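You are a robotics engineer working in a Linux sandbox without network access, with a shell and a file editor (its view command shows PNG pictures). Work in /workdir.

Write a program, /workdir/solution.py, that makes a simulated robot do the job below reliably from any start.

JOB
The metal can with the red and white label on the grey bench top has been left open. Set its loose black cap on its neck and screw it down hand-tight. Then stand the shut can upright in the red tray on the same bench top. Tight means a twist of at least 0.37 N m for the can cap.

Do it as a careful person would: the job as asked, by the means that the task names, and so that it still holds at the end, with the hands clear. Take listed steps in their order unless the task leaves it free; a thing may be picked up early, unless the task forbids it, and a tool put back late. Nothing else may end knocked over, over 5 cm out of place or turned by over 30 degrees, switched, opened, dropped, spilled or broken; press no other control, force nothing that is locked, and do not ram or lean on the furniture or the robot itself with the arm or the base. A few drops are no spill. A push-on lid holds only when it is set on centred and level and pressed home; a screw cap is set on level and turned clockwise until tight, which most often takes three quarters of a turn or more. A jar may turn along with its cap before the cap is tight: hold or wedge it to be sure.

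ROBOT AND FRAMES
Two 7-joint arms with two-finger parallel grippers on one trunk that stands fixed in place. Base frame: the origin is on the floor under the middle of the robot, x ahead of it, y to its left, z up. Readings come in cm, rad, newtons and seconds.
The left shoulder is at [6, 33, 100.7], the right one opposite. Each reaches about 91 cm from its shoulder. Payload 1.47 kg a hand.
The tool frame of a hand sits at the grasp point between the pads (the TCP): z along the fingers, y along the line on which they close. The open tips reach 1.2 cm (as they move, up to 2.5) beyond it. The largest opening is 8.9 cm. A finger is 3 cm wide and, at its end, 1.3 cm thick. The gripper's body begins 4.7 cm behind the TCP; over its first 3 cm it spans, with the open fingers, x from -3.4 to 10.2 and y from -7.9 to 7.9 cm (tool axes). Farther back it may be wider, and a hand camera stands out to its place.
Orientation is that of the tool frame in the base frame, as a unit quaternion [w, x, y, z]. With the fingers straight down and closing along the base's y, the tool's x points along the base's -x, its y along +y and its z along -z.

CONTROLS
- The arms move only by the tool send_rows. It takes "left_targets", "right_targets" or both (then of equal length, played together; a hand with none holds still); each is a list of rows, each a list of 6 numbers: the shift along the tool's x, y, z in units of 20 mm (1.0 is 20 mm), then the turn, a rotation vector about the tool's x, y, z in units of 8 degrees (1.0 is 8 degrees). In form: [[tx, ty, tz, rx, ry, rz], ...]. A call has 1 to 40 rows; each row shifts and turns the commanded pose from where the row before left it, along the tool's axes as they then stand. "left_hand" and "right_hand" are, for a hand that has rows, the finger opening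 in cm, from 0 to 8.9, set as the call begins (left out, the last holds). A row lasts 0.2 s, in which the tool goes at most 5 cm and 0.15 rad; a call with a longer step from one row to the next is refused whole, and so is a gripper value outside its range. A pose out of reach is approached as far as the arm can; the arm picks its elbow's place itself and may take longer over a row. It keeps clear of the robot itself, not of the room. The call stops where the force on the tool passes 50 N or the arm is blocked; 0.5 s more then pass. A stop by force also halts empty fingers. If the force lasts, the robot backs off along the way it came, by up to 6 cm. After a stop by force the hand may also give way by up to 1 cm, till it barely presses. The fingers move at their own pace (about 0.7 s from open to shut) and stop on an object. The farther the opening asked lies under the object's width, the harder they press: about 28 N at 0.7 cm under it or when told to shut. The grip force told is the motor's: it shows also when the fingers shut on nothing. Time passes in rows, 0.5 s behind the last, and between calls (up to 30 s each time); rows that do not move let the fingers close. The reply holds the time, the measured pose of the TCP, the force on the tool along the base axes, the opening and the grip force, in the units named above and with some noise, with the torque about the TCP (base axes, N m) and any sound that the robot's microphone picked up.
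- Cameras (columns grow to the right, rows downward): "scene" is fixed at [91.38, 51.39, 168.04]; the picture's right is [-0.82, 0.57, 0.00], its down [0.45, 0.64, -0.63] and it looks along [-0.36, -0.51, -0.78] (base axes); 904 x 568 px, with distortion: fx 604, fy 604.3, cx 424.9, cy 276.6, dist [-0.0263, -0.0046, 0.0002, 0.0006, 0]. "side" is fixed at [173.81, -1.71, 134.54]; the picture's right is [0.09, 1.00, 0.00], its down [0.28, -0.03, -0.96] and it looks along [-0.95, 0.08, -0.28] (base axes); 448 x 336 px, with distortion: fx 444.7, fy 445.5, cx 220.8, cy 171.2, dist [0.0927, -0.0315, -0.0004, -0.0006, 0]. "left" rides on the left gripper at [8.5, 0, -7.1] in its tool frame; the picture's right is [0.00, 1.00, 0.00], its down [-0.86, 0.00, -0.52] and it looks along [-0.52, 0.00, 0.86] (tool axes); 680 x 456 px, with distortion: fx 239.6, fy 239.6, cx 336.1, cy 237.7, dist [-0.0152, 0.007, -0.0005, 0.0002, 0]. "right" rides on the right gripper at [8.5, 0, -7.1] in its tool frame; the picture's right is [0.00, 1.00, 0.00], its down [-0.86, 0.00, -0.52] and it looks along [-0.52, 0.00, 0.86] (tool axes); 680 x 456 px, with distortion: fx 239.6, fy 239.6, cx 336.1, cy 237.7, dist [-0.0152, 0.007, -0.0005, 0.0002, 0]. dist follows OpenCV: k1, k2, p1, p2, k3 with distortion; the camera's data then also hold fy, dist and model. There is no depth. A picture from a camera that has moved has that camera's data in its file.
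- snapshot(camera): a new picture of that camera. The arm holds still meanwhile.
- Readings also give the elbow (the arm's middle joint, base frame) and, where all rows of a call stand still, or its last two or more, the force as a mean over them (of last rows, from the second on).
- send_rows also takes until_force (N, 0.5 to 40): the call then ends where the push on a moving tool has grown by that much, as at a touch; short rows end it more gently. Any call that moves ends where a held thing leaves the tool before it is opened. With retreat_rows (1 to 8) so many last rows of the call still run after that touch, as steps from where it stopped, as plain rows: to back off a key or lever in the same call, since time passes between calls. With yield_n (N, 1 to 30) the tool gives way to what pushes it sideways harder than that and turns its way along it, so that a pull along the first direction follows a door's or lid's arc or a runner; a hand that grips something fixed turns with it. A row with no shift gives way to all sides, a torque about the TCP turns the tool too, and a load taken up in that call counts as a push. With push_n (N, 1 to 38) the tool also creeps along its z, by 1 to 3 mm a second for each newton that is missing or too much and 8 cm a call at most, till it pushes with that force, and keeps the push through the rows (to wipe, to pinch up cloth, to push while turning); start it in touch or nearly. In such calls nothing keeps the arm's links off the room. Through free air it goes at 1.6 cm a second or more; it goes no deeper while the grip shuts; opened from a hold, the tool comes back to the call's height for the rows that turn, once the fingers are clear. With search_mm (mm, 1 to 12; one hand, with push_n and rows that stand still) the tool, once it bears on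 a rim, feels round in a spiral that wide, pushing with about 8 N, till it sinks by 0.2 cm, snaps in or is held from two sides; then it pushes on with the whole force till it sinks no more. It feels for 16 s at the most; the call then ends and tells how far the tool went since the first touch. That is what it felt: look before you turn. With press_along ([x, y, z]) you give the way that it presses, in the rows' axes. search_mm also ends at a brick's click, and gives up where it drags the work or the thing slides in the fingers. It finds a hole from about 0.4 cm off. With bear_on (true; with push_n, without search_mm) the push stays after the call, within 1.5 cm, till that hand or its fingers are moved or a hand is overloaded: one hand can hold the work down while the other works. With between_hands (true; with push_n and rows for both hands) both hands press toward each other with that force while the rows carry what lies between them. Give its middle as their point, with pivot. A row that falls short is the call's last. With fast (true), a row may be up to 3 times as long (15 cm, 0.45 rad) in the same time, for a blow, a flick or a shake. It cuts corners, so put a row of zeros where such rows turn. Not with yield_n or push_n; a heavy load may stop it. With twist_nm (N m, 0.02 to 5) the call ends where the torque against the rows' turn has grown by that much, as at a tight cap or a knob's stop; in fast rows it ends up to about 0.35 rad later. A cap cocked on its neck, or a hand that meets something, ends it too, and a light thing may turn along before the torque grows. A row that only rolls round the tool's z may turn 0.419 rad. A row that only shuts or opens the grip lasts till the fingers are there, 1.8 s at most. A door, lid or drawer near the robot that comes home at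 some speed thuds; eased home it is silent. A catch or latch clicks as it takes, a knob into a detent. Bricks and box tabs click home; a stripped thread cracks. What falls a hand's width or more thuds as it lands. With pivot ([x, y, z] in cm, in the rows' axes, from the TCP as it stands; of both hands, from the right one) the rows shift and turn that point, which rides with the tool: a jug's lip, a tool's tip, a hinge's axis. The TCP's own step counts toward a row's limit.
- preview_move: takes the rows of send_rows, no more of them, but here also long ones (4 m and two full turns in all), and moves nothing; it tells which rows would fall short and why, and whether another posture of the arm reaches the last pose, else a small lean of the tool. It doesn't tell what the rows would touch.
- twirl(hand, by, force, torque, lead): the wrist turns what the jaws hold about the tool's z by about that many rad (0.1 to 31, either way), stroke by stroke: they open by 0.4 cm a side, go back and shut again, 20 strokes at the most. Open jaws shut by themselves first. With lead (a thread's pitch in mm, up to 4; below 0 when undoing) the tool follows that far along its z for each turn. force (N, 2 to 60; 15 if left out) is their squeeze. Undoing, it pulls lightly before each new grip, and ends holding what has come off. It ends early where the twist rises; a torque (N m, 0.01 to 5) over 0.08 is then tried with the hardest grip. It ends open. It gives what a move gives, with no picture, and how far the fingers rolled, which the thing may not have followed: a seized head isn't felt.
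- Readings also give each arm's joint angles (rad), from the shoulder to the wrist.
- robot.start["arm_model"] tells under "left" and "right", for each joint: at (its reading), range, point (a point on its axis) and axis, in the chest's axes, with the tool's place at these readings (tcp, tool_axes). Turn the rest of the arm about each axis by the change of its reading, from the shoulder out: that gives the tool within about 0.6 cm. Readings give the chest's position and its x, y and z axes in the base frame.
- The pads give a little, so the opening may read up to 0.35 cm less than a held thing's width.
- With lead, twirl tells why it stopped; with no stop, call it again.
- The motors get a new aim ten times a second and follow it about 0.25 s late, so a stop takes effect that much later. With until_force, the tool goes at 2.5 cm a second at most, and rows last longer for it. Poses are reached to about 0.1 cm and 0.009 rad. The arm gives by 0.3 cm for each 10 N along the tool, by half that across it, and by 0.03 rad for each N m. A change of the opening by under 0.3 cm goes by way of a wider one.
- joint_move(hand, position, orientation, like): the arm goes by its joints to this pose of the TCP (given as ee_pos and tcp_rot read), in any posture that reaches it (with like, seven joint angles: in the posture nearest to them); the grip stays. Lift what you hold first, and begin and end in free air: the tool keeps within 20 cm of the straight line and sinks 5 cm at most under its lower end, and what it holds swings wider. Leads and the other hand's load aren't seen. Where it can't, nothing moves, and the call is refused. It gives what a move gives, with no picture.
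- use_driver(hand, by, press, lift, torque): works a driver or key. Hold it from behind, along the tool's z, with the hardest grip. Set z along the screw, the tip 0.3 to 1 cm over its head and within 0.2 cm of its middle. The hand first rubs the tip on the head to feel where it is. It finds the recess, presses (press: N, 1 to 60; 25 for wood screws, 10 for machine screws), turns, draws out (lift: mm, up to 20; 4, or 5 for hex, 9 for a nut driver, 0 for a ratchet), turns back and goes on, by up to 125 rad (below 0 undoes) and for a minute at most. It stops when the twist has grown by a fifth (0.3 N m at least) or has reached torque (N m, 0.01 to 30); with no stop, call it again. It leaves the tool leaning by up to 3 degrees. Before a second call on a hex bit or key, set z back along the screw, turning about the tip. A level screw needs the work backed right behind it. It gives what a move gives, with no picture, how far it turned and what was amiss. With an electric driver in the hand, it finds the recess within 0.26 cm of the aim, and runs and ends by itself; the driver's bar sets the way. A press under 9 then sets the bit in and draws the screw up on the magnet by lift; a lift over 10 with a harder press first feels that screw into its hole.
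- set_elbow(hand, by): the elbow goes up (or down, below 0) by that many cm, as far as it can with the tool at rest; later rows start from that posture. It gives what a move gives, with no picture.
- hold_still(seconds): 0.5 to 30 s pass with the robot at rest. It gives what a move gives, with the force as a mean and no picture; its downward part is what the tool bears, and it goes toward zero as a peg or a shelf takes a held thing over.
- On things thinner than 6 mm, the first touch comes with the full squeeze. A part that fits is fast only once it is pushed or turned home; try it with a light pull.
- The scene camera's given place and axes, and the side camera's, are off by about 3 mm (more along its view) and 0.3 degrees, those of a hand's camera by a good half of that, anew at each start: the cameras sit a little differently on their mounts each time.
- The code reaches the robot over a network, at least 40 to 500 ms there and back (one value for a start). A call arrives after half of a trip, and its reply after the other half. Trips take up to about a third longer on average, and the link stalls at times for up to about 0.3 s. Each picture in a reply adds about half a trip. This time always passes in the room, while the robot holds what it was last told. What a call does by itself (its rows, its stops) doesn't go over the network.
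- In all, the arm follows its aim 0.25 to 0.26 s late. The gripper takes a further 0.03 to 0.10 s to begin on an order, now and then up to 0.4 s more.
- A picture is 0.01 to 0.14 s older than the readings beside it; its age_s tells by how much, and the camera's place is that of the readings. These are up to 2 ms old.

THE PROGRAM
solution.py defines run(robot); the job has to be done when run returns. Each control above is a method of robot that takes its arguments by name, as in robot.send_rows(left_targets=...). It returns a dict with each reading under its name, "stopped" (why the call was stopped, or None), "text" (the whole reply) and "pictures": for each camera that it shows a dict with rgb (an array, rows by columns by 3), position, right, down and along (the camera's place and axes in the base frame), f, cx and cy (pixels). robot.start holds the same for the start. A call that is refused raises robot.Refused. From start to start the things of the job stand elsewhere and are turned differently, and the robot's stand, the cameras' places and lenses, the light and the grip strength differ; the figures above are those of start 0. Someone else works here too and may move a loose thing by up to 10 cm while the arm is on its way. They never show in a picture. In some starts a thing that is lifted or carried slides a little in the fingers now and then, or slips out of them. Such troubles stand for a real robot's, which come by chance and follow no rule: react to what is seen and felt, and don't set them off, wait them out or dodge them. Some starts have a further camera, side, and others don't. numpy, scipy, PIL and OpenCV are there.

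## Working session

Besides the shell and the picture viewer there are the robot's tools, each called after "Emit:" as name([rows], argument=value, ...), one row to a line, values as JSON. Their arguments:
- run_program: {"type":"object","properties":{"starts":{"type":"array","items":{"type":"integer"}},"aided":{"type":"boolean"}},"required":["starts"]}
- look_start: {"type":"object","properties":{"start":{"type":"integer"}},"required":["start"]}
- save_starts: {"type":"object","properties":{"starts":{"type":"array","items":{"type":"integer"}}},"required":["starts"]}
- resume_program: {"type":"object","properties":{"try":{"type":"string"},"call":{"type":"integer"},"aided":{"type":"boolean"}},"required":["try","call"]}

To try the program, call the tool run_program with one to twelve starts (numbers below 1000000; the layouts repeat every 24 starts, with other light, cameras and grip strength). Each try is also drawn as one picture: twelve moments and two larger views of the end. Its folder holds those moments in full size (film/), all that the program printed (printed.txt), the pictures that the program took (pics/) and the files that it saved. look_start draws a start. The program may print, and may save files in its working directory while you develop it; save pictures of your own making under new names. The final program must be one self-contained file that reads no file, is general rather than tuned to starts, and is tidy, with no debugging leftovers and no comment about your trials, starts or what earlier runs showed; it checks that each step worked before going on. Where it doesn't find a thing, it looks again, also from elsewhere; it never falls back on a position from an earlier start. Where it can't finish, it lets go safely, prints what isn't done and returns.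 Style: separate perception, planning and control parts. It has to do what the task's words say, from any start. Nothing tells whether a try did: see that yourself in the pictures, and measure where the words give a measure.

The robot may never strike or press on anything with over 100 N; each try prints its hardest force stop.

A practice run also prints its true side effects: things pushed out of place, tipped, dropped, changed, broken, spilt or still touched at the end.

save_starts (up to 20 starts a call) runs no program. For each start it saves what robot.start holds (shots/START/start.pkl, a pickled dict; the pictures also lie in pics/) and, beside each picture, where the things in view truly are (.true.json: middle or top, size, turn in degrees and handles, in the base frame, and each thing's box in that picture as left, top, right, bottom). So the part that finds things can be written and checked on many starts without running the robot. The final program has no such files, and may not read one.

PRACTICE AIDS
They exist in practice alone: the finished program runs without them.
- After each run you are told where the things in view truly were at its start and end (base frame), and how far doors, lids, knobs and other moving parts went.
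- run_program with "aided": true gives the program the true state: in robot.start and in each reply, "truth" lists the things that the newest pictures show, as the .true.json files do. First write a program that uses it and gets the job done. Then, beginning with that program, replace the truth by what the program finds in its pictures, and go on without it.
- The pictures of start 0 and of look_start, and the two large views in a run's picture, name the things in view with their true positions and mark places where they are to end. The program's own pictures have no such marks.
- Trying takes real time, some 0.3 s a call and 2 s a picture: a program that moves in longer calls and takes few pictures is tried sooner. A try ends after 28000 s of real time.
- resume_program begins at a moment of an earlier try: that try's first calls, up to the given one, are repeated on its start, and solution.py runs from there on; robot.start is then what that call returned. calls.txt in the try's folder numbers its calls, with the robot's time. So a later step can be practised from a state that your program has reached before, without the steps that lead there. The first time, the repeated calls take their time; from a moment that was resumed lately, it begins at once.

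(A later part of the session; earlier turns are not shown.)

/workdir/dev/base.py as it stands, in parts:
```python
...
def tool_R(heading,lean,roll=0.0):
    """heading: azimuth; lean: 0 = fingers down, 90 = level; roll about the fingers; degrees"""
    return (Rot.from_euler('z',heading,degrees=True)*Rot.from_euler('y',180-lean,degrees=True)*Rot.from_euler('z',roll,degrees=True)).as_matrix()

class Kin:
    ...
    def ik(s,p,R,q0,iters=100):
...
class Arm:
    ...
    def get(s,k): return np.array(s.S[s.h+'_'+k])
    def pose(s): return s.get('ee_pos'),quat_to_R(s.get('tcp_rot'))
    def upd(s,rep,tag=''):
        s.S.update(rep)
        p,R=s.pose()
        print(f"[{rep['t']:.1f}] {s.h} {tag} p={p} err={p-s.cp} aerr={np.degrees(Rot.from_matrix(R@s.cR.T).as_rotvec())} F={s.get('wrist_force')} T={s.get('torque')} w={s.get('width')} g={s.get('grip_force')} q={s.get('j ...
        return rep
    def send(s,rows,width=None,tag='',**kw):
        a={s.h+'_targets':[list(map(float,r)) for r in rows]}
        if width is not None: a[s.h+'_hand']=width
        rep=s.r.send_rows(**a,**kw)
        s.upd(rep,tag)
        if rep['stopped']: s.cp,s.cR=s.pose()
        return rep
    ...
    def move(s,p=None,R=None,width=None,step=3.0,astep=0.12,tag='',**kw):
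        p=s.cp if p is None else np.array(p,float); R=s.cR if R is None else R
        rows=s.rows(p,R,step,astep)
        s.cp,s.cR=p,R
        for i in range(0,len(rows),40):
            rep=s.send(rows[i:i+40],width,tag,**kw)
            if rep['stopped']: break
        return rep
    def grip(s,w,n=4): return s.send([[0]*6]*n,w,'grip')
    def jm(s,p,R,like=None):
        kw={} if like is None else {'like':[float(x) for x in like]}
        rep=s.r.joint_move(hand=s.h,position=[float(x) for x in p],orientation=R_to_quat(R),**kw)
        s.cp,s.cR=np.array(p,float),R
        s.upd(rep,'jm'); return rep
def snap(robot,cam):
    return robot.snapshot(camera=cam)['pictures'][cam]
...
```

View /workdir/pics/z.png

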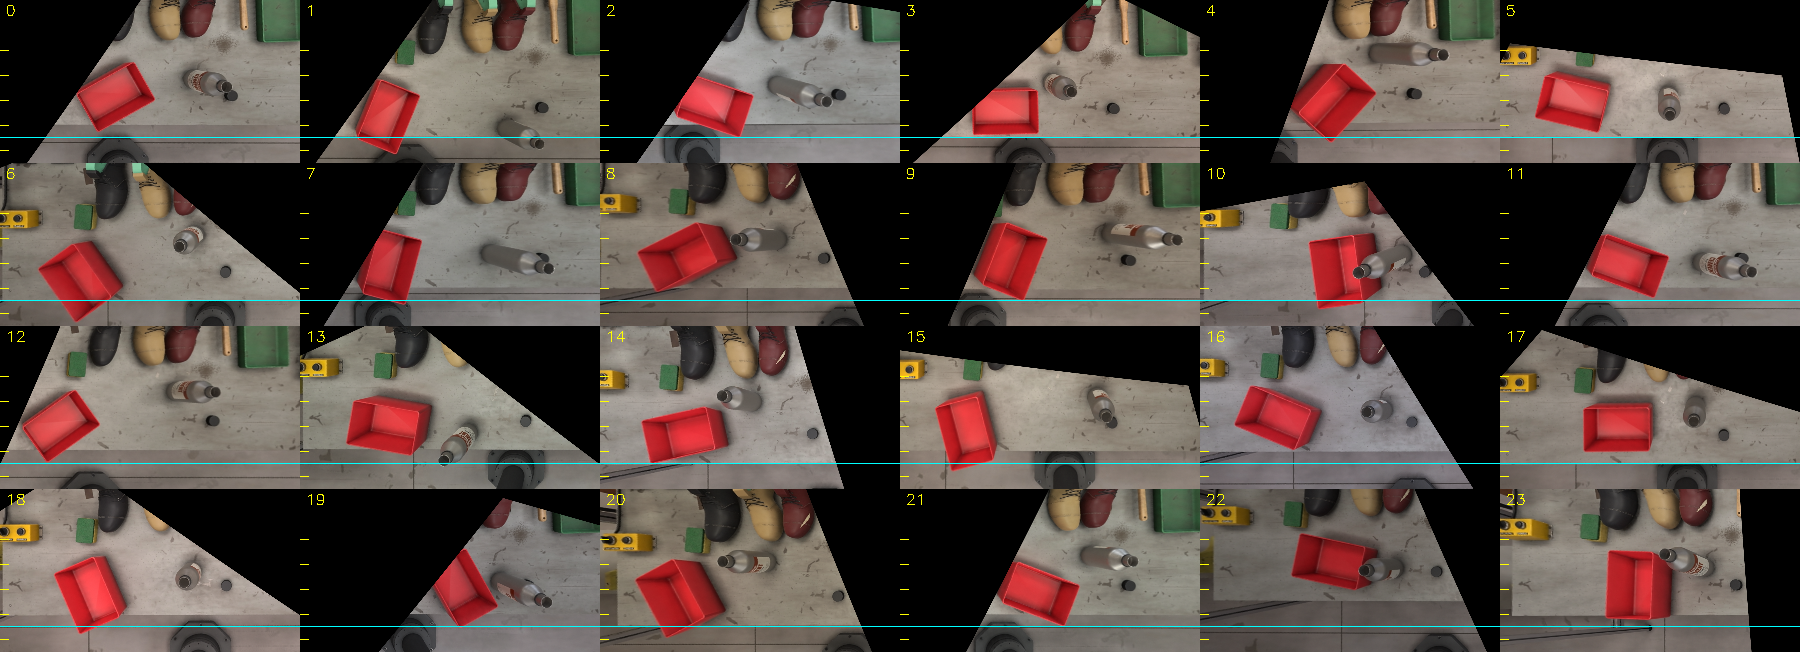

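```bash
cd /workdir/dev; cat > reach.py <<'E'
from base import *
s=pickle.load(open('../shots/0/start.pkl','rb'))
for hand in ('right',):
    k=Kin(s,hand); sh=k.pt[0]
    for lean in (0,10,20,35,50,65,80,90):
        o=[]
        for z in (81,86,90,96,100,106,112,120):
            q=np.array([.35,0,0,1.2,0,1.2,0]); best=0
            for d in np.arange(50,95,1.):
                h=20 if hand=='right' else -20
                p=np.array([sh[0]+d*np.cos(np.radians(h)),sh[1]+d*np.sin(np.radians(h)),z])
                q,e=k.ik(p,tool_R(h,lean,180),q)
                if e<0.1: best=int(d)
            o.append(best)
        print(hand,lean,o)
E
python3 reach.py
cat > exp1.py <<'E'
def run(robot):
    S=dict(robot.start)
    T={t['name']:t for t in S['truth']} if isinstance(S['truth'],list) else S['truth']
    print(S['truth'])
    L=Arm(robot,'left',S);Rr=Arm(robot,'right',S)
    can=np.array([78.3,-5.5,96.8])
    Rr.move([48,-22,116],tool_R(60,10,0))
    Rr.move([55,-20,116],tool_R(20,20,90+30))
    rep=Rr.move([62,-15,116],tool_R(20,35,180))
    print(rep['text'],list(rep['pictures']))
    pics={}
    pics['a']=snap(robot,'right')
    h=21
    R=tool_R(h,50,180)
    Rr.move(can-R[:,2]*10,R)
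    pics['b']=snap(robot,'right')
    Rr.move(can-R[:,2]*4,R)
    pics['c']=snap(robot,'right')
    L.move([45,20,116],tool_R(-60,10,0))
    L.move([52,20,116],tool_R(-20,20,-120))
    L.move([62,20,116],tool_R(-10,35,180))
    pics['d']=snap(robot,'left')
    Rr.move(can-R[:,2]*12,R)
    Rr.move([64,-18,100],tool_R(15,10,180))
    rep=Rr.move([67,-20,88],tool_R(15,0,180))
    print(rep.get('truth'))
    pics['e']=snap(robot,'right')
    pics['f']=snap(robot,'scene')
    pics['g']=snap(robot,'side')
    pickle.dump(pics,open('pics.pkl','wb'))
E
cat base.py exp1.py > ../solution.py
```

```text
right 0 [72, 71, 71, 69, 68, 65, 61, 55]
right 10 [76, 76, 75, 74, 72, 70, 67, 61]
right 20 [80, 80, 79, 78, 77, 75, 72, 66]
right 35 [85, 85, 85, 84, 83, 81, 79, 75]
right 50 [88, 88, 88, 88, 88, 86, 85, 81]
right 65 [88, 89, 90, 90, 90, 89, 88, 86]
right 80 [86, 88, 89, 90, 90, 90, 90, 88]
right 90 [84, 88, 89, 88, 89, 89, 89, 88]
```

Emit:
run_program(starts=[0], aided=true)

```text
start 0: the program ran to its end; ended at 37 s after 18 calls; force stops 0; side effects: none; picture: runs/003_start0/film.png
truly, at the start (base frame, cm): empty cement can middle [78.3, -5.5, 88.4], turned -178.0 degrees; red parts tray middle [73.1, 27.4, 84.2], turned 119.0 degrees
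truly, at the end (base frame, cm): empty cement can middle [78.3, -5.5, 88.4], turned -178.0 degrees; red parts tray middle [73.1, 27.4, 84.2], turned 119.0 degrees; can cap middle [72.0, -20.0, 80.8], turned -90.0 degrees
1.583, -0.037, 1.794, -2.517]
left_elbow: [5.24, 34.75, 130.78]
right_ee_pos: [62.01, -15.09, 115.98]
right_tcp_rot: [-0.055, 0.94, 0.164, 0.295]
right_wrist_force: [-0.4, 0.0, 0.2]
right_torque: [0.01, 0.02, -0.03]
right_width: 8.89
right_grip_force: 0.1
right_joint angles: [2.122, -0.871, -1.187, 1.726, -1.136, 1.239, 0.6]
right_elbow: [21.35, -48.38, 121.09]
right joints allow a turn about the tool's z of: [2.967, -3.665]
chest position: [0.02, -0.01, 100.69]
chest axes: [[1.0, 0.0, 0.0], [0.0, 1.0, 0.0], [0.0, 0.0, 1.0]] []
[15.3] right  p=[ 71.21  -8.43 103.43] err=[ 0.06 -0.18  0.2 ] aerr=[-0.09  0.19 -0.17] F=[-0.1 -0.1 -0.2] T=[0.01 0.01 0.  ] w=8.89 g=0.1 q=[ 2.39 -0.99 -1.62  1.76 -1.66  0.76  0.91] stop=None
[17.2] right  p=[75.42 -6.67 99.45] err=[-0.02 -0.07  0.08] aerr=[-0.09  0.19 -0.17] F=[ 0.   0.1 -0.8] T=[-0.02 -0.05 -0.02] w=8.89 g=0.0 q=[ 2.56 -1.08 -1.74  1.59 -1.73  0.73  0.89] stop=None
[20.9] left  p=[ 44.91  19.97 116.16] err=[-0.09 -0.03  0.16] aerr=[-0.24 -0.06  0.12] F=[ 0.2 -0.8 -0.2] T=[ 0.03  0.   -0.02] w=8.88 g=0.1 q=[ 2.15 -1.12 -0.82  1.74 -0.91  1.96 -3.06] stop=None
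[27.2] left  p=[ 51.98  20.06 116.08] err=[-0.02  0.06  0.08] aerr=[ 0.08 -0.2  -0.  ] F=[ 0.1  0.7 -0.5] T=[0.   0.04 0.02] w=8.88 g=0.1 q=[ 1.72 -0.68 -0.97  1.83 -0.7   1.4  -0.62] stop=None
[30.1] left  p=[ 62.08  20.06 116.07] err=[0.08 0.06 0.07] aerr=[-0.02 -0.05  0.13] F=[ 0.2  0.9 -0.2] T=[-0.04 -0.03 -0.01] w=8.88 g=0.0 q=[ 1.64 -0.37 -1.19  1.83 -0.6   0.9   0.44] stop=None
[31.9] right  p=[ 69.87  -8.82 104.55] err=[ 0.15 -0.03  0.04] aerr=[-0.07  0.09 -0.18] F=[-0.3  0.6 -0.2] T=[ 0.   -0.01  0.03] w=8.89 g=0.0 q=[ 2.33 -0.97 -1.57  1.81 -1.65  0.78  0.92] stop=None
[33.9] right  p=[ 64.18 -17.95 100.07] err=[0.18 0.05 0.07] aerr=[ 0.29 -0.04  0.26] F=[0.3 0.2 0.1] T=[-0.02  0.02 -0.01] w=8.89 g=0.0 q=[ 2.39 -0.94 -1.56  1.55 -1.03  1.44  0.55] stop=None
[35.7] right  p=[ 67.   -19.99  88.12] err=[0.   0.01 0.12] aerr=[ 0.23  0.03 -0.07] F=[0.2 0.6 0.9] T=[-0.03  0.02 -0.01] w=8.89 g=0.1 q=[ 2.57 -1.12 -1.77  1.38 -1.08  1.47  0.48] stop=None
[{'name': 'empty cement can', 'centre': [78.3, -5.5, 88.4], 'size': [8.0, 8.0, 16.8], 'yaw': -178.0, 'tilt': 0, 'foot_top_z': [80.0, 96.8]}, {'name': 'red parts tray', 'centre': [73.1, 27.4, 84.2], 'size': [24.0, 16.0, 8.5], 'yaw': 119.0, 'tilt': 0, 'foot_top_z': [80.0, 88.5]}, {'name': 'can cap', 'centre': [72.0, -20.0, 80.8], 'size': [4.2, 4.2, 1.6], 'yaw': -90.0, 'tilt': 0, 'foot_top_z': [80.0, 81.6]}]
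```

```bash
cd /workdir; ls -R runs/003_start0 | head -40; cat runs/003_start0/calls.txt | cut -c1-150 | head -8; cat > dev/sheet.py <<'E'
import sys,pickle,cv2,numpy as np,glob
def sheet(ims,cols,out='/workdir/pics/z.png',scale=1):
    h=max(i.shape[0] for i in ims);w=max(i.shape[1] for i in ims)
    rows=(len(ims)+cols-1)//cols
    S=np.zeros((rows*h,cols*w,3),np.uint8)
    for k,i in enumerate(ims):
        if i.ndim==2: i=np.dstack([i]*3)
        S[k//cols*h:k//cols*h+i.shape[0],k%cols*w:k%cols*w+i.shape[1]]=i
    if scale!=1: S=cv2.resize(S,None,fx=scale,fy=scale,interpolation=cv2.INTER_AREA)
    cv2.imwrite(out,S[...,::-1])
if __name__=='__main__':
    fs=sys.argv[3:]
    ims=[]
    for f in fs:
        i=cv2.imread(f)[...,::-1].copy(); cv2.putText(i,f.split('/')[-1],(5,20),0,.6,(255,255,0),2); ims.append(i)
    sheet(ims,int(sys.argv[1]),scale=float(sys.argv[2]))
E
python3 dev/sheet.py 3 0.7 $(ls runs/003_start0/pics/*.png | grep -v 000_ | head -6)
```

```text
runs/003_start0:
calls.txt
film
film.png
pics
pics.pkl
printed.txt
solution.py

runs/003_start0/film:
00_0s.png
01_10s.png
02_10s.png
03_15s.png
04_21s.png
05_21s.png
06_27s.png
07_27s.png
08_34s.png
09_36s.png
10_36s.png
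11_37s.png

runs/003_start0/pics:
000_left.json
000_left.png
000_right.json
000_right.png
000_scene.json
000_scene.png
000_side.json
000_side.png
005_right.json
005_right.png
008_right.json
008_right.png
010_right.json
010_right.png
016_left.json
016_left.png
1 3.3 s send_rows
2 9.6 s send_rows
3 12.2 s send_rows
4 12.5 s snapshot
5 15.3 s send_rows
6 15.6 s snapshot
7 17.2 s send_rows
8 17.4 s snapshot
```

View /workdir/pics/z.png

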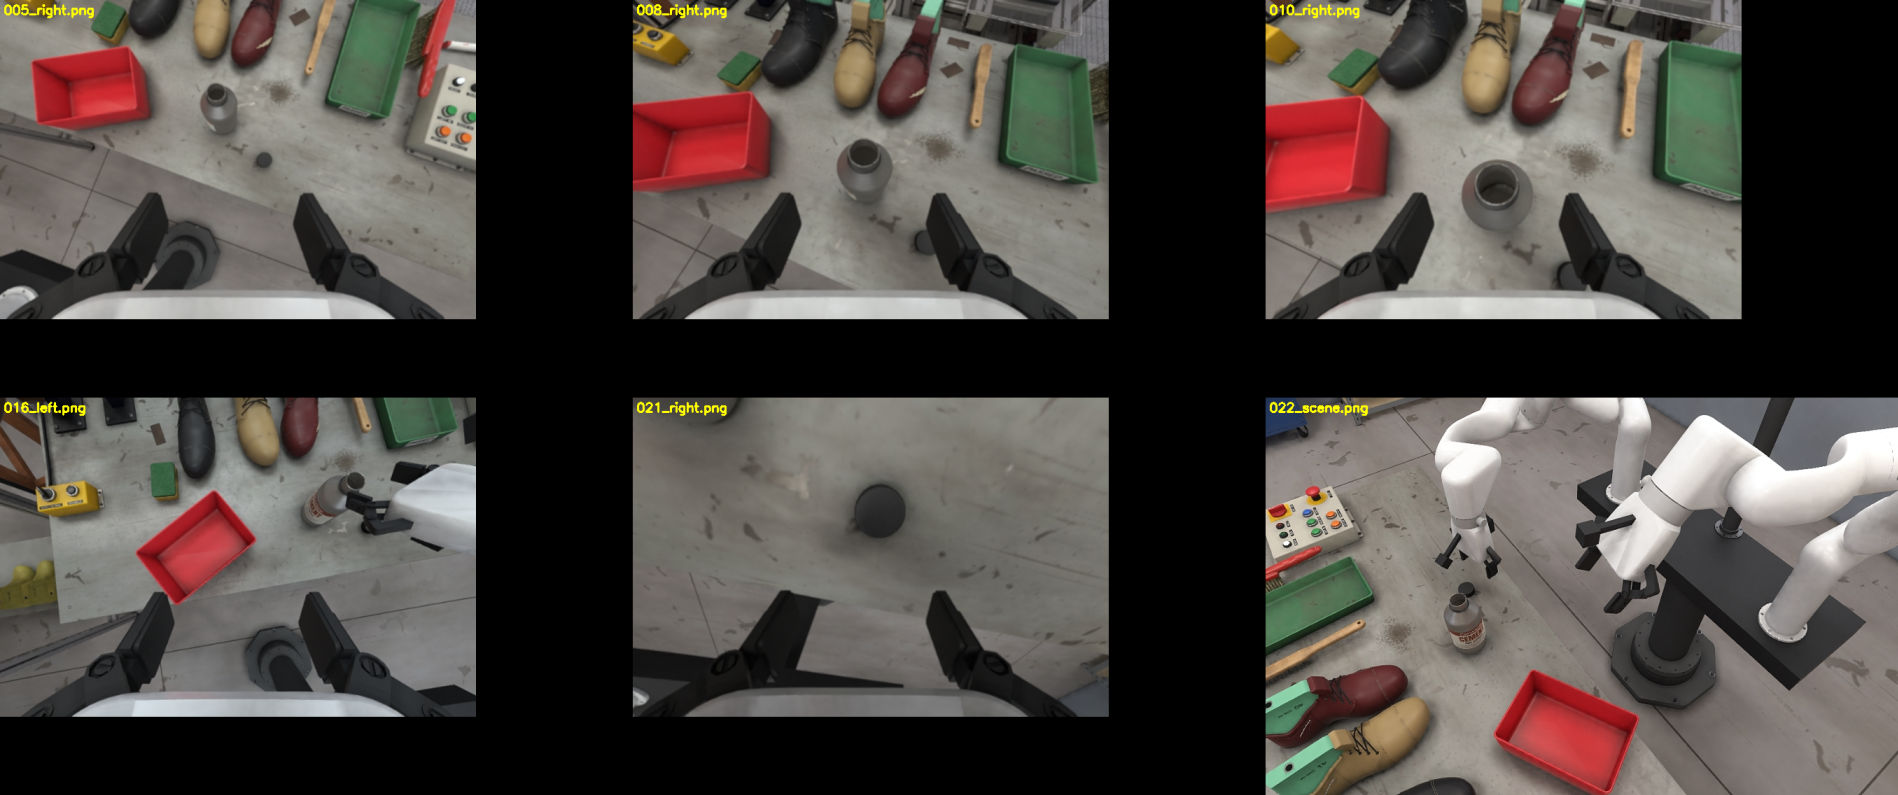

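```bash
cd /workdir/dev; cat > exp2.py <<'E'
def truth(S,name):
    for t in S['truth']:
        if name in t['name'] and (name!='can' or 'cap' not in t['name']): return t
def run(robot):
    S=dict(robot.start)
    L=Arm(robot,'left',S);Rr=Arm(robot,'right',S)
    def tr():
        print('   ',[(t['name'][-6:],t['centre'],t['yaw'],t['tilt']) for t in S['truth'] if 'tray' not in t['name']])
    pics={}
    def sn(tag,cam):
        rep=robot.snapshot(camera=cam); S.update(rep); pics[tag]=rep['pictures'][cam]; pickle.dump(pics,open('pics.pkl','wb'))
    can=np.array([78.3,-5.5,96.9]); cap=np.array([72,-20,81.6]); W=np.array([65,-7,96.9])
    Rr.jm([60,-18,116],tool_R(15,35,180),like=[.3,0,0,1.4,0,1,0])
    L.jm([50,25,116],tool_R(-10,35,180),like=[.3,0,0,1.4,0,1,0])
    sn('over','right')
    R=tool_R(21,50,180)
    Rr.move(can-R[:,2]*6,R,width=6.5)
    Rr.move(can,R,step=1.5)
    Rr.grip(0)
    Rr.send([[0]*6]*5,tag='still')
    sn('neck','right')
    Rr.move(can+[0,0,1.2],step=.5)
    Rr.send([[0]*6]*5,tag='still');tr()
    Rr.move(W+[0,0,1.2],step=1.5);tr()
    Rr.move(W+[0,0,-.5],step=.2,until_force=3);tr()
    Rr.grip(6.5);tr()
    Rr.move(W-R[:,2]*6)
    Rr.move([62,-22,108],tool_R(10,10,180))
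    Rr.move(cap+[-3,0,8],tool_R(0,0,180))
    sn('cap','right')
    Rr.move(cap+[0,0,3],tool_R(0,0,180),width=6)
    Rr.move(cap+[0,0,-1.5],step=.3,until_force=3)
    Rr.move(Rr.cp+[0,0,.4])
    Rr.grip(0);tr()
    Rr.move(Rr.cp+[0,0,3]);tr()
    sn('capheld','right')
    Rr.move([65,-22,102]);tr()
    RL=tool_R(-25,82,180)
    G=np.array([65,-7,87.])
    L.move(G-RL[:,2]*14+[0,0,10],RL)
    L.move(G-RL[:,2]*10,RL)
    sn('l10','left')
    L.move(G,RL,step=1.5,until_force=5);tr()
    L.grip(0);tr()
    sn('lheld','left')
    sn('sc','scene')
E
cat base.py exp2.py > ../solution.py
```

```text
(no output)
```

Emit:
run_program(starts=[0], aided=true)

```text
start 0: the program crashed; ended at 19 s after 10 calls; force stops 0; side effects: stock is still touched; picture: runs/004_start0/film.png
truly, at the start (base frame, cm): empty cement can middle [78.3, -5.5, 88.4], turned -178.0 degrees; red parts tray middle [73.1, 27.4, 84.2], turned 119.0 degrees
truly, at the end (base frame, cm): empty cement can middle [78.1, -5.5, 89.4], turned 180.0 degrees; red parts tray middle [73.1, 27.4, 84.2], turned 119.0 degrees; can cap middle [72.0, -20.0, 80.8], turned -90.0 degrees; torn shoe middle [108.8, -5.6, 86.9], turned 179.0 degrees; lasted shoe middle [108.0, 7.1, 86.9], turned -176.0 degrees; wire brush middle [111.0, -22.5, 82.0], turned 2.0 degrees; leather offcut middle [116.0, -15.8, 80.1]; lasted shoe middle [108.3, 23.7, 86.8], turned 178.0 degrees
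[3.7] right jm p=[ 60.02 -18.01 116.03] err=[ 0.02 -0.01  0.03] aerr=[0.06 0.04 0.08] F=[ 0.6 -0.1  0.5] T=[-0.01  0.02  0.  ] w=8.89 g=0.0 q=[ 0.3  -0.16 -0.03  1.91 -0.01  0.78  0.02] stop=None
[7.1] left jm p=[ 50.03  25.01 116.03] err=[0.03 0.01 0.03] aerr=[-0.06 -0.05 -0.12] F=[-0.6  0.3  1. ] T=[-0.02  0.    0.  ] w=8.88 g=0.0 q=[-0.45 -0.62  0.47  2.22  0.46  0.91 -0.34] stop=None
[9.9] right  p=[ 74.    -7.06 100.82] err=[-0.01  0.09  0.06] aerr=[-0.13  0.18 -0.07] F=[ 0.   0.  -0.1] T=[ 0.01 -0.04  0.01] w=6.48 g=0.0 q=[ 0.35  0.43  0.01  1.78 -0.03  0.06  0.02] stop=None
[11.7] right  p=[78.3  -5.39 96.95] err=[0.   0.11 0.05] aerr=[ 0.04  0.11 -0.13] F=[0.3 0.  1. ] T=[-0.01  0.05  0.03] w=6.48 g=0.0 q=[ 0.36  0.63  0.01  1.58 -0.03  0.06  0.03] stop=None
[13.6] right grip p=[78.25 -5.36 97.13] err=[-0.05  0.14  0.23] aerr=[-0.02 -0.16 -0.18] F=[-0.2  0.2  3. ] T=[ 0.08  0.03 -0.03] w=3.59 g=27.8 q=[ 0.36  0.63  0.01  1.58 -0.03  0.05  0.03] stop=None
[15.4] right still p=[78.25 -5.36 97.13] err=[-0.05  0.14  0.23] aerr=[-0.02 -0.16 -0.18] F=[0.1 1.5 3.7] T=[ 0.05 -0.04  0.  ] w=3.59 g=27.8 q=[ 0.36  0.63  0.01  1.58 -0.03  0.05  0.03] stop=None
[17.1] right  p=[78.27 -5.4  98.13] err=[-0.03  0.1   0.03] aerr=[-0.11  0.08 -0.08] F=[-0.2  0.3 -0.6] T=[-0.02  0.03 -0.04] w=3.59 g=27.5 q=[ 0.35  0.61  0.01  1.57 -0.03  0.08  0.02] stop=None
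[18.9] right still p=[78.28 -5.41 98.11] err=[-0.02  0.09  0.01] aerr=[-0.11  0.08 -0.08] F=[ 1.  -0.9 -1.7] T=[-0.02 -0.02  0.  ] w=3.59 g=27.6 q=[ 0.35  0.61  0.01  1.57 -0.03  0.08  0.02] stop=None
Traceback (most recent call last):
  File "solution.py", line 116, in run
    Rr.send([[0]*6]*5,tag='still');tr()
                                   ~~^^
  File "solution.py", line 101, in tr
    print('   ',[(t['name'][-6:],t['centre'],t['yaw'],t['tilt']) for t in S['truth'] if 'tray' not in t['name']])
                                             ~^^^^^^^
KeyError: 'yaw'
```

```bash
cd /workdir; d=$(ls -d runs/* | tail -1); cut -c1-230 $d/printed.txt; python3 dev/sheet.py 3 0.8 $(ls $d/pics/*.png | grep -v 000_ | tail -6)
```

```text
[3.7] right jm p=[ 60.02 -18.01 116.03] err=[ 0.02 -0.01  0.03] aerr=[0.06 0.04 0.08] F=[ 0.6 -0.1  0.5] T=[-0.01  0.02  0.  ] w=8.89 g=0.0 q=[ 0.3  -0.16 -0.03  1.91 -0.01  0.78  0.02] stop=None
[7.1] left jm p=[ 50.03  25.01 116.03] err=[0.03 0.01 0.03] aerr=[-0.06 -0.05 -0.12] F=[-0.6  0.3  1. ] T=[-0.02  0.    0.  ] w=8.88 g=0.0 q=[-0.45 -0.62  0.47  2.22  0.46  0.91 -0.34] stop=None
[9.9] right  p=[ 74.    -7.06 100.82] err=[-0.01  0.09  0.06] aerr=[-0.13  0.18 -0.07] F=[ 0.   0.  -0.1] T=[ 0.01 -0.04  0.01] w=6.48 g=0.0 q=[ 0.35  0.43  0.01  1.78 -0.03  0.06  0.02] stop=None
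[11.7] right  p=[78.3  -5.39 96.95] err=[0.   0.11 0.05] aerr=[ 0.04  0.11 -0.13] F=[0.3 0.  1. ] T=[-0.01  0.05  0.03] w=6.48 g=0.0 q=[ 0.36  0.63  0.01  1.58 -0.03  0.06  0.03] stop=None
[13.6] right grip p=[78.25 -5.36 97.13] err=[-0.05  0.14  0.23] aerr=[-0.02 -0.16 -0.18] F=[-0.2  0.2  3. ] T=[ 0.08  0.03 -0.03] w=3.59 g=27.8 q=[ 0.36  0.63  0.01  1.58 -0.03  0.05  0.03] stop=None
[15.4] right still p=[78.25 -5.36 97.13] err=[-0.05  0.14  0.23] aerr=[-0.02 -0.16 -0.18] F=[0.1 1.5 3.7] T=[ 0.05 -0.04  0.  ] w=3.59 g=27.8 q=[ 0.36  0.63  0.01  1.58 -0.03  0.05  0.03] stop=None
[17.1] right  p=[78.27 -5.4  98.13] err=[-0.03  0.1   0.03] aerr=[-0.11  0.08 -0.08] F=[-0.2  0.3 -0.6] T=[-0.02  0.03 -0.04] w=3.59 g=27.5 q=[ 0.35  0.61  0.01  1.57 -0.03  0.08  0.02] stop=None
[18.9] right still p=[78.28 -5.41 98.11] err=[-0.02  0.09  0.01] aerr=[-0.11  0.08 -0.08] F=[ 1.  -0.9 -1.7] T=[-0.02 -0.02  0.  ] w=3.59 g=27.6 q=[ 0.35  0.61  0.01  1.57 -0.03  0.08  0.02] stop=None
Traceback (most recent call last):
  File "solution.py", line 116, in run
    Rr.send([[0]*6]*5,tag='still');tr()
                                   ~~^^
  File "solution.py", line 101, in tr
    print('   ',[(t['name'][-6:],t['centre'],t['yaw'],t['tilt']) for t in S['truth'] if 'tray' not in t['name']])
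                                             ~^^^^^^^
KeyError: 'yaw'
```

View /workdir/pics/z.png

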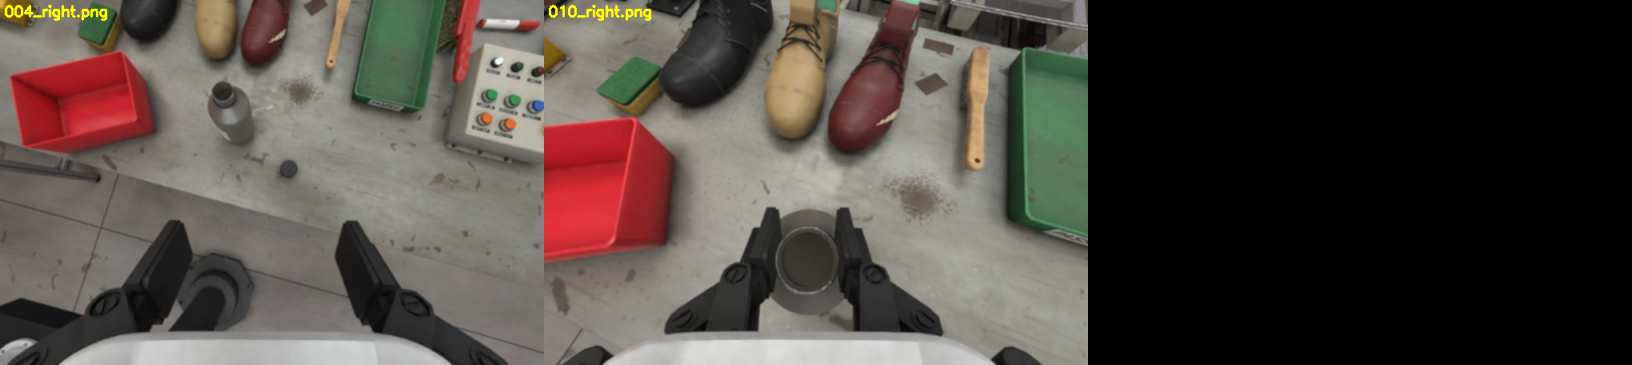

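```bash
cd /workdir/dev; sed -i "s/print('   ',\[(t\['name'\]\[-6:\].*/print('   ',[(t['name'][-6:],t['centre'],t.get('yaw'),t.get('tilt')) for t in S['truth'] if 'can' in t['name']])/" exp2.py; cat base.py exp2.py > ../solution.py
```

```text
(no output)
```

Emit:
run_program(starts=[0], aided=true)

```text
start 0: the program ran to its end; ended at 57 s after 31 calls; force stops 0; side effects: stock is still touched; stock/cap is still touched; picture: runs/005_start0/film.png
truly, at the start (base frame, cm): empty cement can middle [78.3, -5.5, 88.4], turned -178.0 degrees; red parts tray middle [73.1, 27.4, 84.2], turned 119.0 degrees
truly, at the end (base frame, cm): empty cement can middle [64.9, -7.0, 88.4], turned 179.0 degrees; red parts tray middle [73.1, 27.4, 84.2], turned 119.0 degrees; can cap middle [65.0, -21.9, 100.3], turned -90.0 degrees
truly, parts that move: left out button slides from 0 (shut) to 4 (open) mm: -0 at the start, -0 to -0 on the way, -0 at the end
6] err=[0.02 0.06 0.16] aerr=[-0.23  0.34  0.46] F=[ 0.4 -0.3  0.7] T=[0.02 0.03 0.  ] w=5.98 g=0.2 q=[ 0.55  0.94 -0.62  1.12  0.52  1.24 -0.05] stop=None
[36.3] right  p=[ 71.96 -20.03  82.12] err=[-0.04 -0.03  2.02] aerr=[-0.23  0.34  0.46] F=[0.  0.2 0.8] T=[ 0.03  0.02 -0.02] w=5.98 g=0.1 q=[ 0.55  0.96 -0.6   1.16  0.53  1.18 -0.06] stop=stopped in row 10 (right hand): the force on the tool changed by as much as was asked; the commanded pose now lies on the row's line, as far along as the tool got
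[37.2] right  p=[ 71.99 -20.05  82.55] err=[ 0.03 -0.02  0.03] aerr=[0. 0. 0.] F=[0.2 0.8 0.2] T=[ 0.   -0.02 -0.03] w=5.98 g=0.1 q=[ 0.55  0.96 -0.61  1.15  0.52  1.19 -0.06] stop=None
[39.2] right grip p=[ 71.98 -20.05  82.51] err=[ 0.02 -0.02 -0.01] aerr=[0. 0. 0.] F=[-0.6  0.4  0.6] T=[ 0.01 -0.03 -0.03] w=4.14 g=27.5 q=[ 0.55  0.96 -0.61  1.15  0.52  1.19 -0.06] stop=None
    [('nt can', [64.8, -7.0, 88.4], 179.0, 0), ('an cap', [72.0, -20.1, 80.8], -90.0, 0)]
[41.0] right  p=[ 71.88 -20.06  85.45] err=[-0.08 -0.03 -0.07] aerr=[0. 0. 0.] F=[ 0.4 -0.4 -0.8] T=[-0.02 -0.01 -0.02] w=4.14 g=27.4 q=[ 0.55  0.92 -0.61  1.13  0.5   1.24 -0.04] stop=None
    [('nt can', [64.8, -7.0, 88.4], 179.0, 0), ('an cap', [71.9, -20.1, 83.8], -90.0, 0)]
[44.1] right  p=[ 65.   -21.92 102.  ] err=[0.   0.08 0.  ] aerr=[0. 0. 0.] F=[ 0.1 -0.5 -0.4] T=[-0.03 -0.02 -0.02] w=4.14 g=28.0 q=[ 0.68  0.55 -0.73  1.27  0.35  1.45 -0.02] stop=None
    [('nt can', [64.8, -7.0, 88.4], 179.0, 0), ('an cap', [65.0, -21.9, 100.3], -90.0, 0)]
[47.3] left  p=[52.   -1.16 98.84] err=[-0.44 -0.02 -0.11] aerr=[ 0.13  0.03 -0.14] F=[ 0.   0.8 -0.5] T=[-0.02 -0.02 -0.01] w=8.88 g=0.2 q=[ 0.57  0.41  0.27  2.46  0.42 -1.21 -0.22] stop=None
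[48.9] left  p=[55.9  -2.83 88.5 ] err=[-0.13 -0.02  0.11] aerr=[ 0.18 -0.06 -0.41] F=[ 1.5 -0.1 -0.7] T=[-0.01  0.04  0.04] w=8.88 g=0.1 q=[ 0.6   0.81  0.17  2.21  0.3  -1.34 -0.16] stop=None
[54.0] left  p=[64.85 -6.96 86.72] err=[-0.15  0.04 -0.28] aerr=[ 0.2   0.02 -0.39] F=[-0.4 -0.8 -0.6] T=[-0.02 -0.03  0.01] w=8.88 g=0.0 q=[ 0.6   1.    0.13  1.8   0.27 -1.11 -0.2 ] stop=None
    [('nt can', [64.8, -7.0, 88.4], 179.0, 0), ('an cap', [65.0, -21.9, 100.3], -90.0, 0)]
[55.8] left grip p=[64.87 -6.98 86.75] err=[-0.13  0.02 -0.25] aerr=[ 0.12  0.03 -0.3 ] F=[-0.1  0.   1.1] T=[ 0.01 -0.01 -0.03] w=7.83 g=27.3 q=[ 0.6   1.    0.13  1.8   0.27 -1.11 -0.2 ] stop=None
    [('nt can', [64.9, -7.0, 88.4], 179.0, 0), ('an cap', [65.0, -21.9, 100.3], -90.0, 0)]
```

```bash
cd /workdir; d=$(ls -d runs/* | tail -1); tail -n +9 $d/printed.txt | sed 's/aerr=[^F]*//; s/q=\[[^]]*\]//' | cut -c1-200 | head -28; python3 dev/sheet.py 3 0.8 $(ls $d/pics/*.png | grep -v 000_ | tail -5)
```

```text
    [('nt can', [78.1, -5.5, 89.4], 179.0, 0), ('an cap', [72.0, -20.0, 80.8], -90.0, 0)]
[21.6] right  p=[65.06 -7.05 97.98] err=[ 0.06 -0.05 -0.12] F=[ 0.6 -0.5 -0.2] T=[ 0.01 -0.02  0.02] w=3.59 g=26.5  stop=None
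    [('nt can', [64.8, -7.1, 89.3], 179.0, 0), ('an cap', [72.0, -20.0, 80.8], -90.0, 0)]
[24.1] right  p=[65.06 -7.   97.11] err=[0.06 0.   0.71] F=[ 0.1  0.6 -0.1] T=[ 0.03 -0.05  0.01] w=3.59 g=27.0  stop=stopped in row 8 (right hand): the force on the tool changed by as much as was ask
    [('nt can', [64.8, -7.1, 88.4], 179.0, 0), ('an cap', [72.0, -20.0, 80.8], -90.0, 0)]
[25.9] right grip p=[64.97 -7.07 97.12] err=[-0.09 -0.07  0.01] F=[ 0.5 -0.2  0.3] T=[-0.01  0.02 -0.01] w=6.53 g=0.0  stop=None
    [('nt can', [64.8, -7.0, 88.4], 179.0, 0), ('an cap', [72.0, -20.0, 80.8], -90.0, 0)]
[27.2] right  p=[ 60.75  -8.65 100.72] err=[ 0.04 -0.   -0.04] F=[ 0.   0.1 -0.1] T=[ 0.04 -0.01  0.03] w=6.53 g=0.0  stop=None
[29.6] right  p=[ 61.93 -21.98 108.15] err=[-0.07  0.02  0.15] F=[ 0.4 -0.5  0.1] T=[0.01 0.   0.02] w=6.53 g=0.0  stop=None
[31.9] right  p=[ 69.02 -19.84  89.52] err=[ 0.02  0.16 -0.08] F=[-0.3  0.3 -1.1] T=[ 0.   -0.03 -0.04] w=6.53 g=0.1  stop=None
[33.5] right  p=[ 72.02 -19.94  84.76] err=[0.02 0.06 0.16] F=[ 0.4 -0.3  0.7] T=[0.02 0.03 0.  ] w=5.98 g=0.2  stop=None
[36.3] right  p=[ 71.96 -20.03  82.12] err=[-0.04 -0.03  2.02] F=[0.  0.2 0.8] T=[ 0.03  0.02 -0.02] w=5.98 g=0.1  stop=stopped in row 10 (right hand): the force on the tool changed by as much as was 
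[37.2] right  p=[ 71.99 -20.05  82.55] err=[ 0.03 -0.02  0.03] F=[0.2 0.8 0.2] T=[ 0.   -0.02 -0.03] w=5.98 g=0.1  stop=None
[39.2] right grip p=[ 71.98 -20.05  82.51] err=[ 0.02 -0.02 -0.01] F=[-0.6  0.4  0.6] T=[ 0.01 -0.03 -0.03] w=4.14 g=27.5  stop=None
    [('nt can', [64.8, -7.0, 88.4], 179.0, 0), ('an cap', [72.0, -20.1, 80.8], -90.0, 0)]
[41.0] right  p=[ 71.88 -20.06  85.45] err=[-0.08 -0.03 -0.07] F=[ 0.4 -0.4 -0.8] T=[-0.02 -0.01 -0.02] w=4.14 g=27.4  stop=None
    [('nt can', [64.8, -7.0, 88.4], 179.0, 0), ('an cap', [71.9, -20.1, 83.8], -90.0, 0)]
[44.1] right  p=[ 65.   -21.92 102.  ] err=[0.   0.08 0.  ] F=[ 0.1 -0.5 -0.4] T=[-0.03 -0.02 -0.02] w=4.14 g=28.0  stop=None
    [('nt can', [64.8, -7.0, 88.4], 179.0, 0), ('an cap', [65.0, -21.9, 100.3], -90.0, 0)]
[47.3] left  p=[52.   -1.16 98.84] err=[-0.44 -0.02 -0.11] F=[ 0.   0.8 -0.5] T=[-0.02 -0.02 -0.01] w=8.88 g=0.2  stop=None
[48.9] left  p=[55.9  -2.83 88.5 ] err=[-0.13 -0.02  0.11] F=[ 1.5 -0.1 -0.7] T=[-0.01  0.04  0.04] w=8.88 g=0.1  stop=None
[54.0] left  p=[64.85 -6.96 86.72] err=[-0.15  0.04 -0.28] F=[-0.4 -0.8 -0.6] T=[-0.02 -0.03  0.01] w=8.88 g=0.0  stop=None
    [('nt can', [64.8, -7.0, 88.4], 179.0, 0), ('an cap', [65.0, -21.9, 100.3], -90.0, 0)]
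[55.8] left grip p=[64.87 -6.98 86.75] err=[-0.13  0.02 -0.25] F=[-0.1  0.   1.1] T=[ 0.01 -0.01 -0.03] w=7.83 g=27.3  stop=None
    [('nt can', [64.9, -7.0, 88.4], 179.0, 0), ('an cap', [65.0, -21.9, 100.3], -90.0, 0)]
```

View /workdir/pics/z.png

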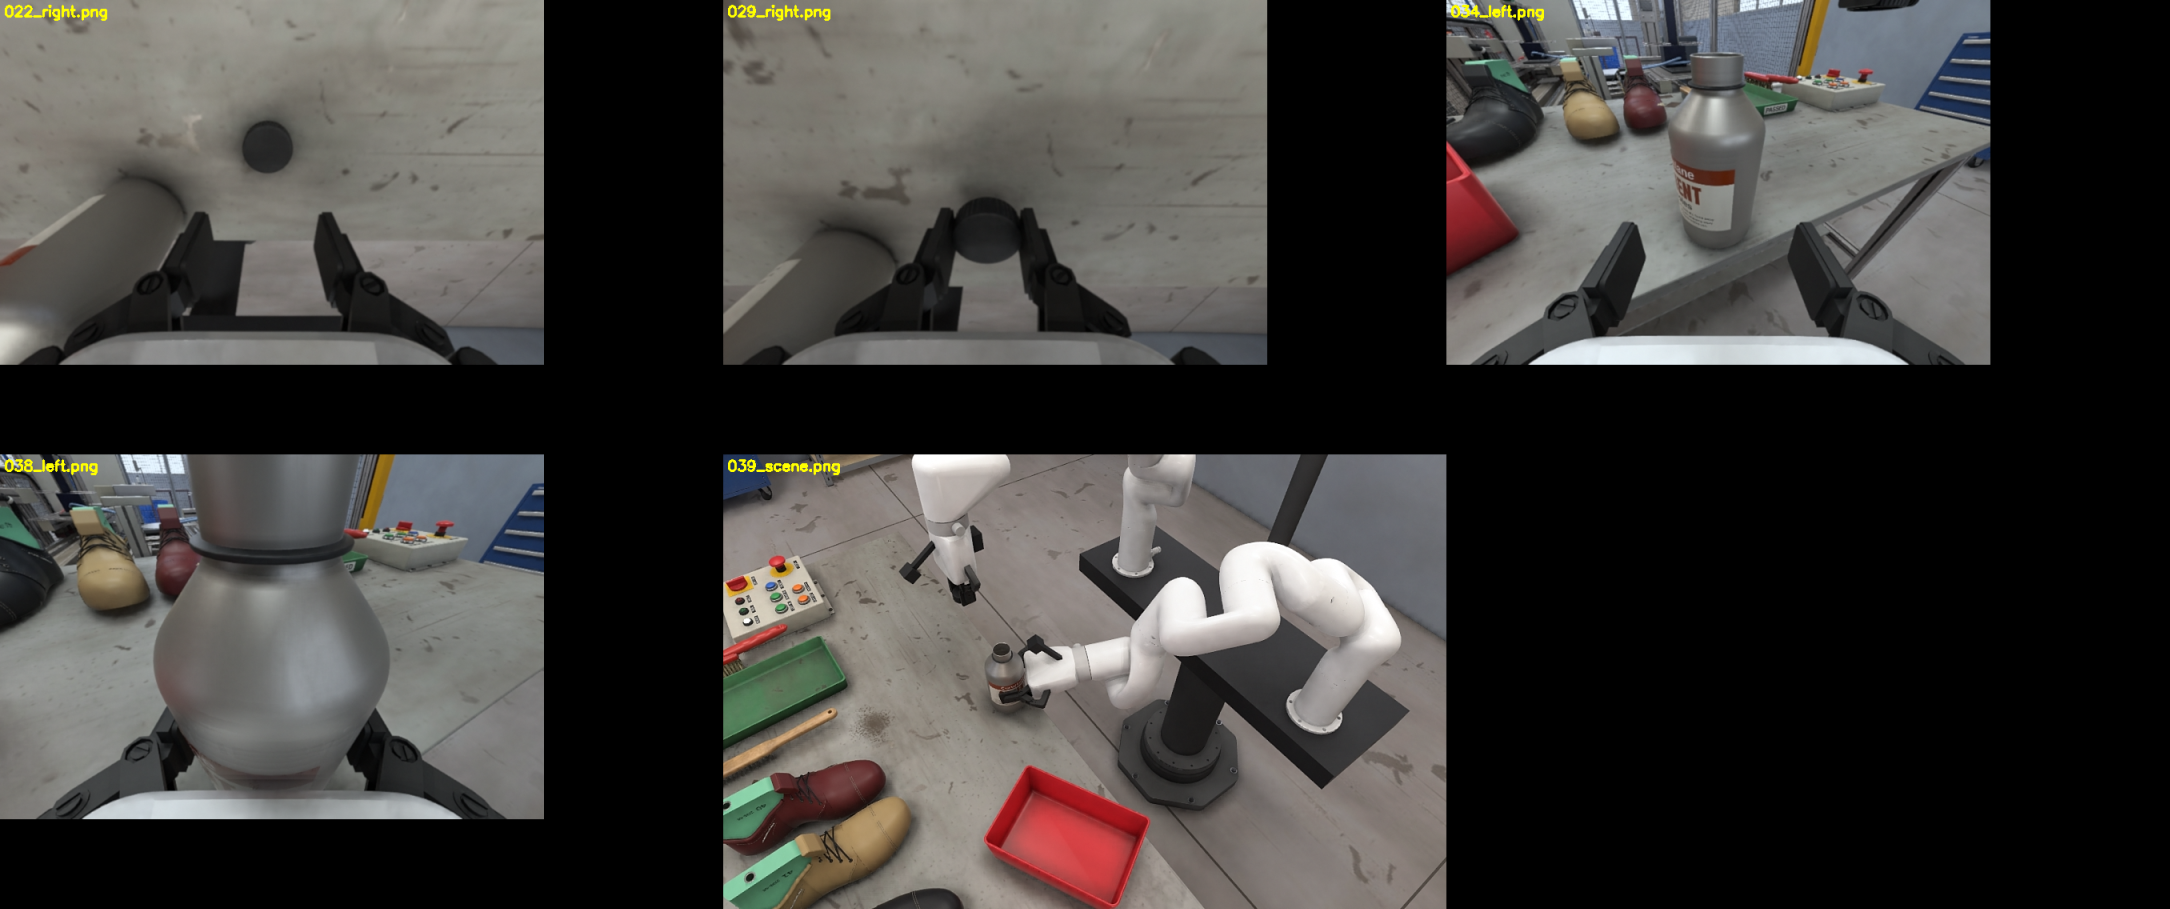

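```bash
cd /workdir/dev; python3 - <<'E'
s=open('base.py').read()
a=s.index('        print(f"[{rep'); b=s.index('\n',a)
s=s[:a]+'''        print(f"[{rep['t']:.0f}] {s.h[0]} {tag} p={p} F={s.get('wrist_force')} T={s.get('torque')} w={s.get('width')} q7={s.get('joint angles')[6]:.2f} {str(rep['stopped'] or '')[:150]}")'''+s[b:]
s+='''
class Exp:
    def __init__(s,robot):
        s.r=robot; s.S=dict(robot.start); s.L=Arm(robot,'left',s.S); s.R=Arm(robot,'right',s.S); s.pics={}
    def tr(s):
        print('   ',[(t['name'][-6:],t['centre'],t.get('yaw'),t.get('tilt')) for t in s.S.get('truth',[]) if 'can' in t['name']])
    def sn(s,tag,cam):
        rep=s.r.snapshot(camera=cam); s.S.update(rep); s.pics[tag]=rep['pictures'][cam]; pickle.dump(s.pics,open('pics.pkl','wb'))
def extra(rep):
    return [l for l in rep['text'].split('\\n') if not l.startswith(('left_','right_','chest','t:'))]
'''
open('base.py','w').write(s)
E
cat > exp3.py <<'E'
def run(robot):
    E=Exp(robot);Rr=E.R;L=E.L
    R=tool_R(0,0,180)
    Rr.move([64.9,-7,101],R);E.tr()
    E.sn('above','right')
    Rr.move([64.9,-7,96],step=.3,until_force=4);E.tr()
    E.sn('on','right');E.sn('onl','left')
    Rr.send([[0]*6]*5,push_n=5,tag='push');E.tr()
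    for i in range(4):
        rep=robot.twirl(hand='right',by=3.0,force=20,torque=0.55,lead=3.0)
        Rr.upd(rep,'twirl');print(extra(rep),[k for k in rep if not k.startswith(('left_','right_'))]);E.tr()
        if rep['stopped']: break
    E.sn('end','right');E.sn('endl','left')
E
cat base.py exp3.py > ../solution.py
```

```text
(no output)
```

Emit:
resume_program(try="runs/005_start0", call=31, aided=true)

```text
start 0: the program ran to its end; ended at 97 s after 10 calls; force stops 0; side effects: stock is still touched; picture: runs/006_start0/film.png
truly, at the start (base frame, cm): empty cement can middle [78.3, -5.5, 88.4], turned -178.0 degrees; red parts tray middle [73.1, 27.4, 84.2], turned 119.0 degrees
truly, at the end (base frame, cm): empty cement can middle [64.9, -7.0, 88.4], turned -179.0 degrees; red parts tray middle [73.1, 27.4, 84.2], turned 119.0 degrees; can cap middle [64.9, -7.0, 96.4], turned 0.0 degrees
truly, parts that move: left out button slides from 0 (shut) to 4 (open) mm: -0 at the start, -0 to -0 on the way, -0 at the end
[59] r  p=[ 65.14  -7.06 101.1 ] F=[-0.8 -0.3 -0.4] T=[ 0.02  0.02 -0.01] w=4.14 q7=0.25 
    [('nt can', [64.9, -7.0, 88.4], -179.0, 0), ('an cap', [65.2, -7.1, 99.5], -90.0, 0)]
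[62] r  p=[64.94 -7.04 99.16] F=[ 0.3  0.5 -0.1] T=[ 0.01 -0.03 -0.04] w=4.14 q7=0.23 stopped in row 9 (right hand): the force on the tool changed by as much as was asked; the commanded pose now lies on the row's line, as far along as t
    [('nt can', [64.9, -7.0, 88.4], -179.0, 0), ('an cap', [65.0, -7.0, 97.6], -90.0, 0)]
[64] r push p=[64.93 -7.04 98.23] F=[-3.2  0.1  4.4] T=[-0.04  0.02 -0.02] w=4.14 q7=0.22 
    [('nt can', [64.9, -7.0, 88.4], -179.0, 0), ('an cap', [65.0, -7.0, 96.7], -90.0, 0)]
[81] r twirl p=[64.97 -7.1  98.04] F=[ 0.2 -0.5  0.4] T=[-0.02  0.    0.04] w=6.25 q7=1.14 
['fingers rolled: 3.002', 'strokes: 3'] ['stopped', 'text', 't', 'chest position', 'chest axes', 'fingers rolled', 'strokes', 'truth', 'pictures']
    [('nt can', [64.9, -7.0, 88.4], -179.0, 0), ('an cap', [65.0, -7.0, 96.5], 98.0, 0)]
[96] r twirl p=[64.94 -7.02 97.98] F=[ 0.2  0.2 -0.6] T=[0.01 0.   0.  ] w=6.15 q7=2.75 the twist at the wrist rose to the torque asked for
['fingers rolled: 1.1', 'strokes: 3', 'stopped: the twist at the wrist rose to the torque asked for'] ['stopped', 'text', 't', 'chest position', 'chest axes', 'fingers rolled', 'strokes', 'truth', 'pictures']
    [('nt can', [64.9, -7.0, 88.4], -179.0, 0), ('an cap', [64.9, -7.0, 96.4], 0.0, 0)]
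```

```bash
cd /workdir/dev; cat ../runs/006_start0/calls.txt | tail -11 | tr '\n' ';'; python3 sheet.py 3 0.7 $(ls ../runs/006_start0/pics/*.png | tail -5); cat > exp4.py <<'E'
def run(robot):
    E=Exp(robot);Rr=E.R;L=E.L
    def turn(deg,**kw):
        n=int(np.ceil(abs(deg)/16)); 
        Rr.send([[0,0,deg/360*.3/2/n,0,0,deg/8/n]]*n+[[0]*6]*4,tag=f'turn{deg}',**kw)
        print('      yaw',np.degrees(np.arctan2(Rr.pose()[1][1,0],Rr.pose()[1][0,0])).round(1),L.get('torque'),[(t['centre'][2],t.get('yaw')) for t in E.S['truth'] if 'can' in t['name']])
    # roll open hand back first
    Rr.grip(6)
    Rr.send([[0,0,0,0,0,-2]]*11)
    Rr.grip(0)
    for d in (60,60,60,30,20,10,10,5,5,5,5,5,5,5,5,5,5,10,10): turn(d)
    Rr.grip(6);E.tr()
E
cat base.py exp4.py > ../solution.py
```

```text
31 56.0 s snapshot;32 58.7 s send_rows;33 59.0 s snapshot;34 61.7 s send_rows;35 61.9 s snapshot;36 62.5 s snapshot;37 64.4 s send_rows;38 80.7 s twirl;39 95.9 s twirl;40 96.1 s snapshot;41 96.5 s snapshot;
```

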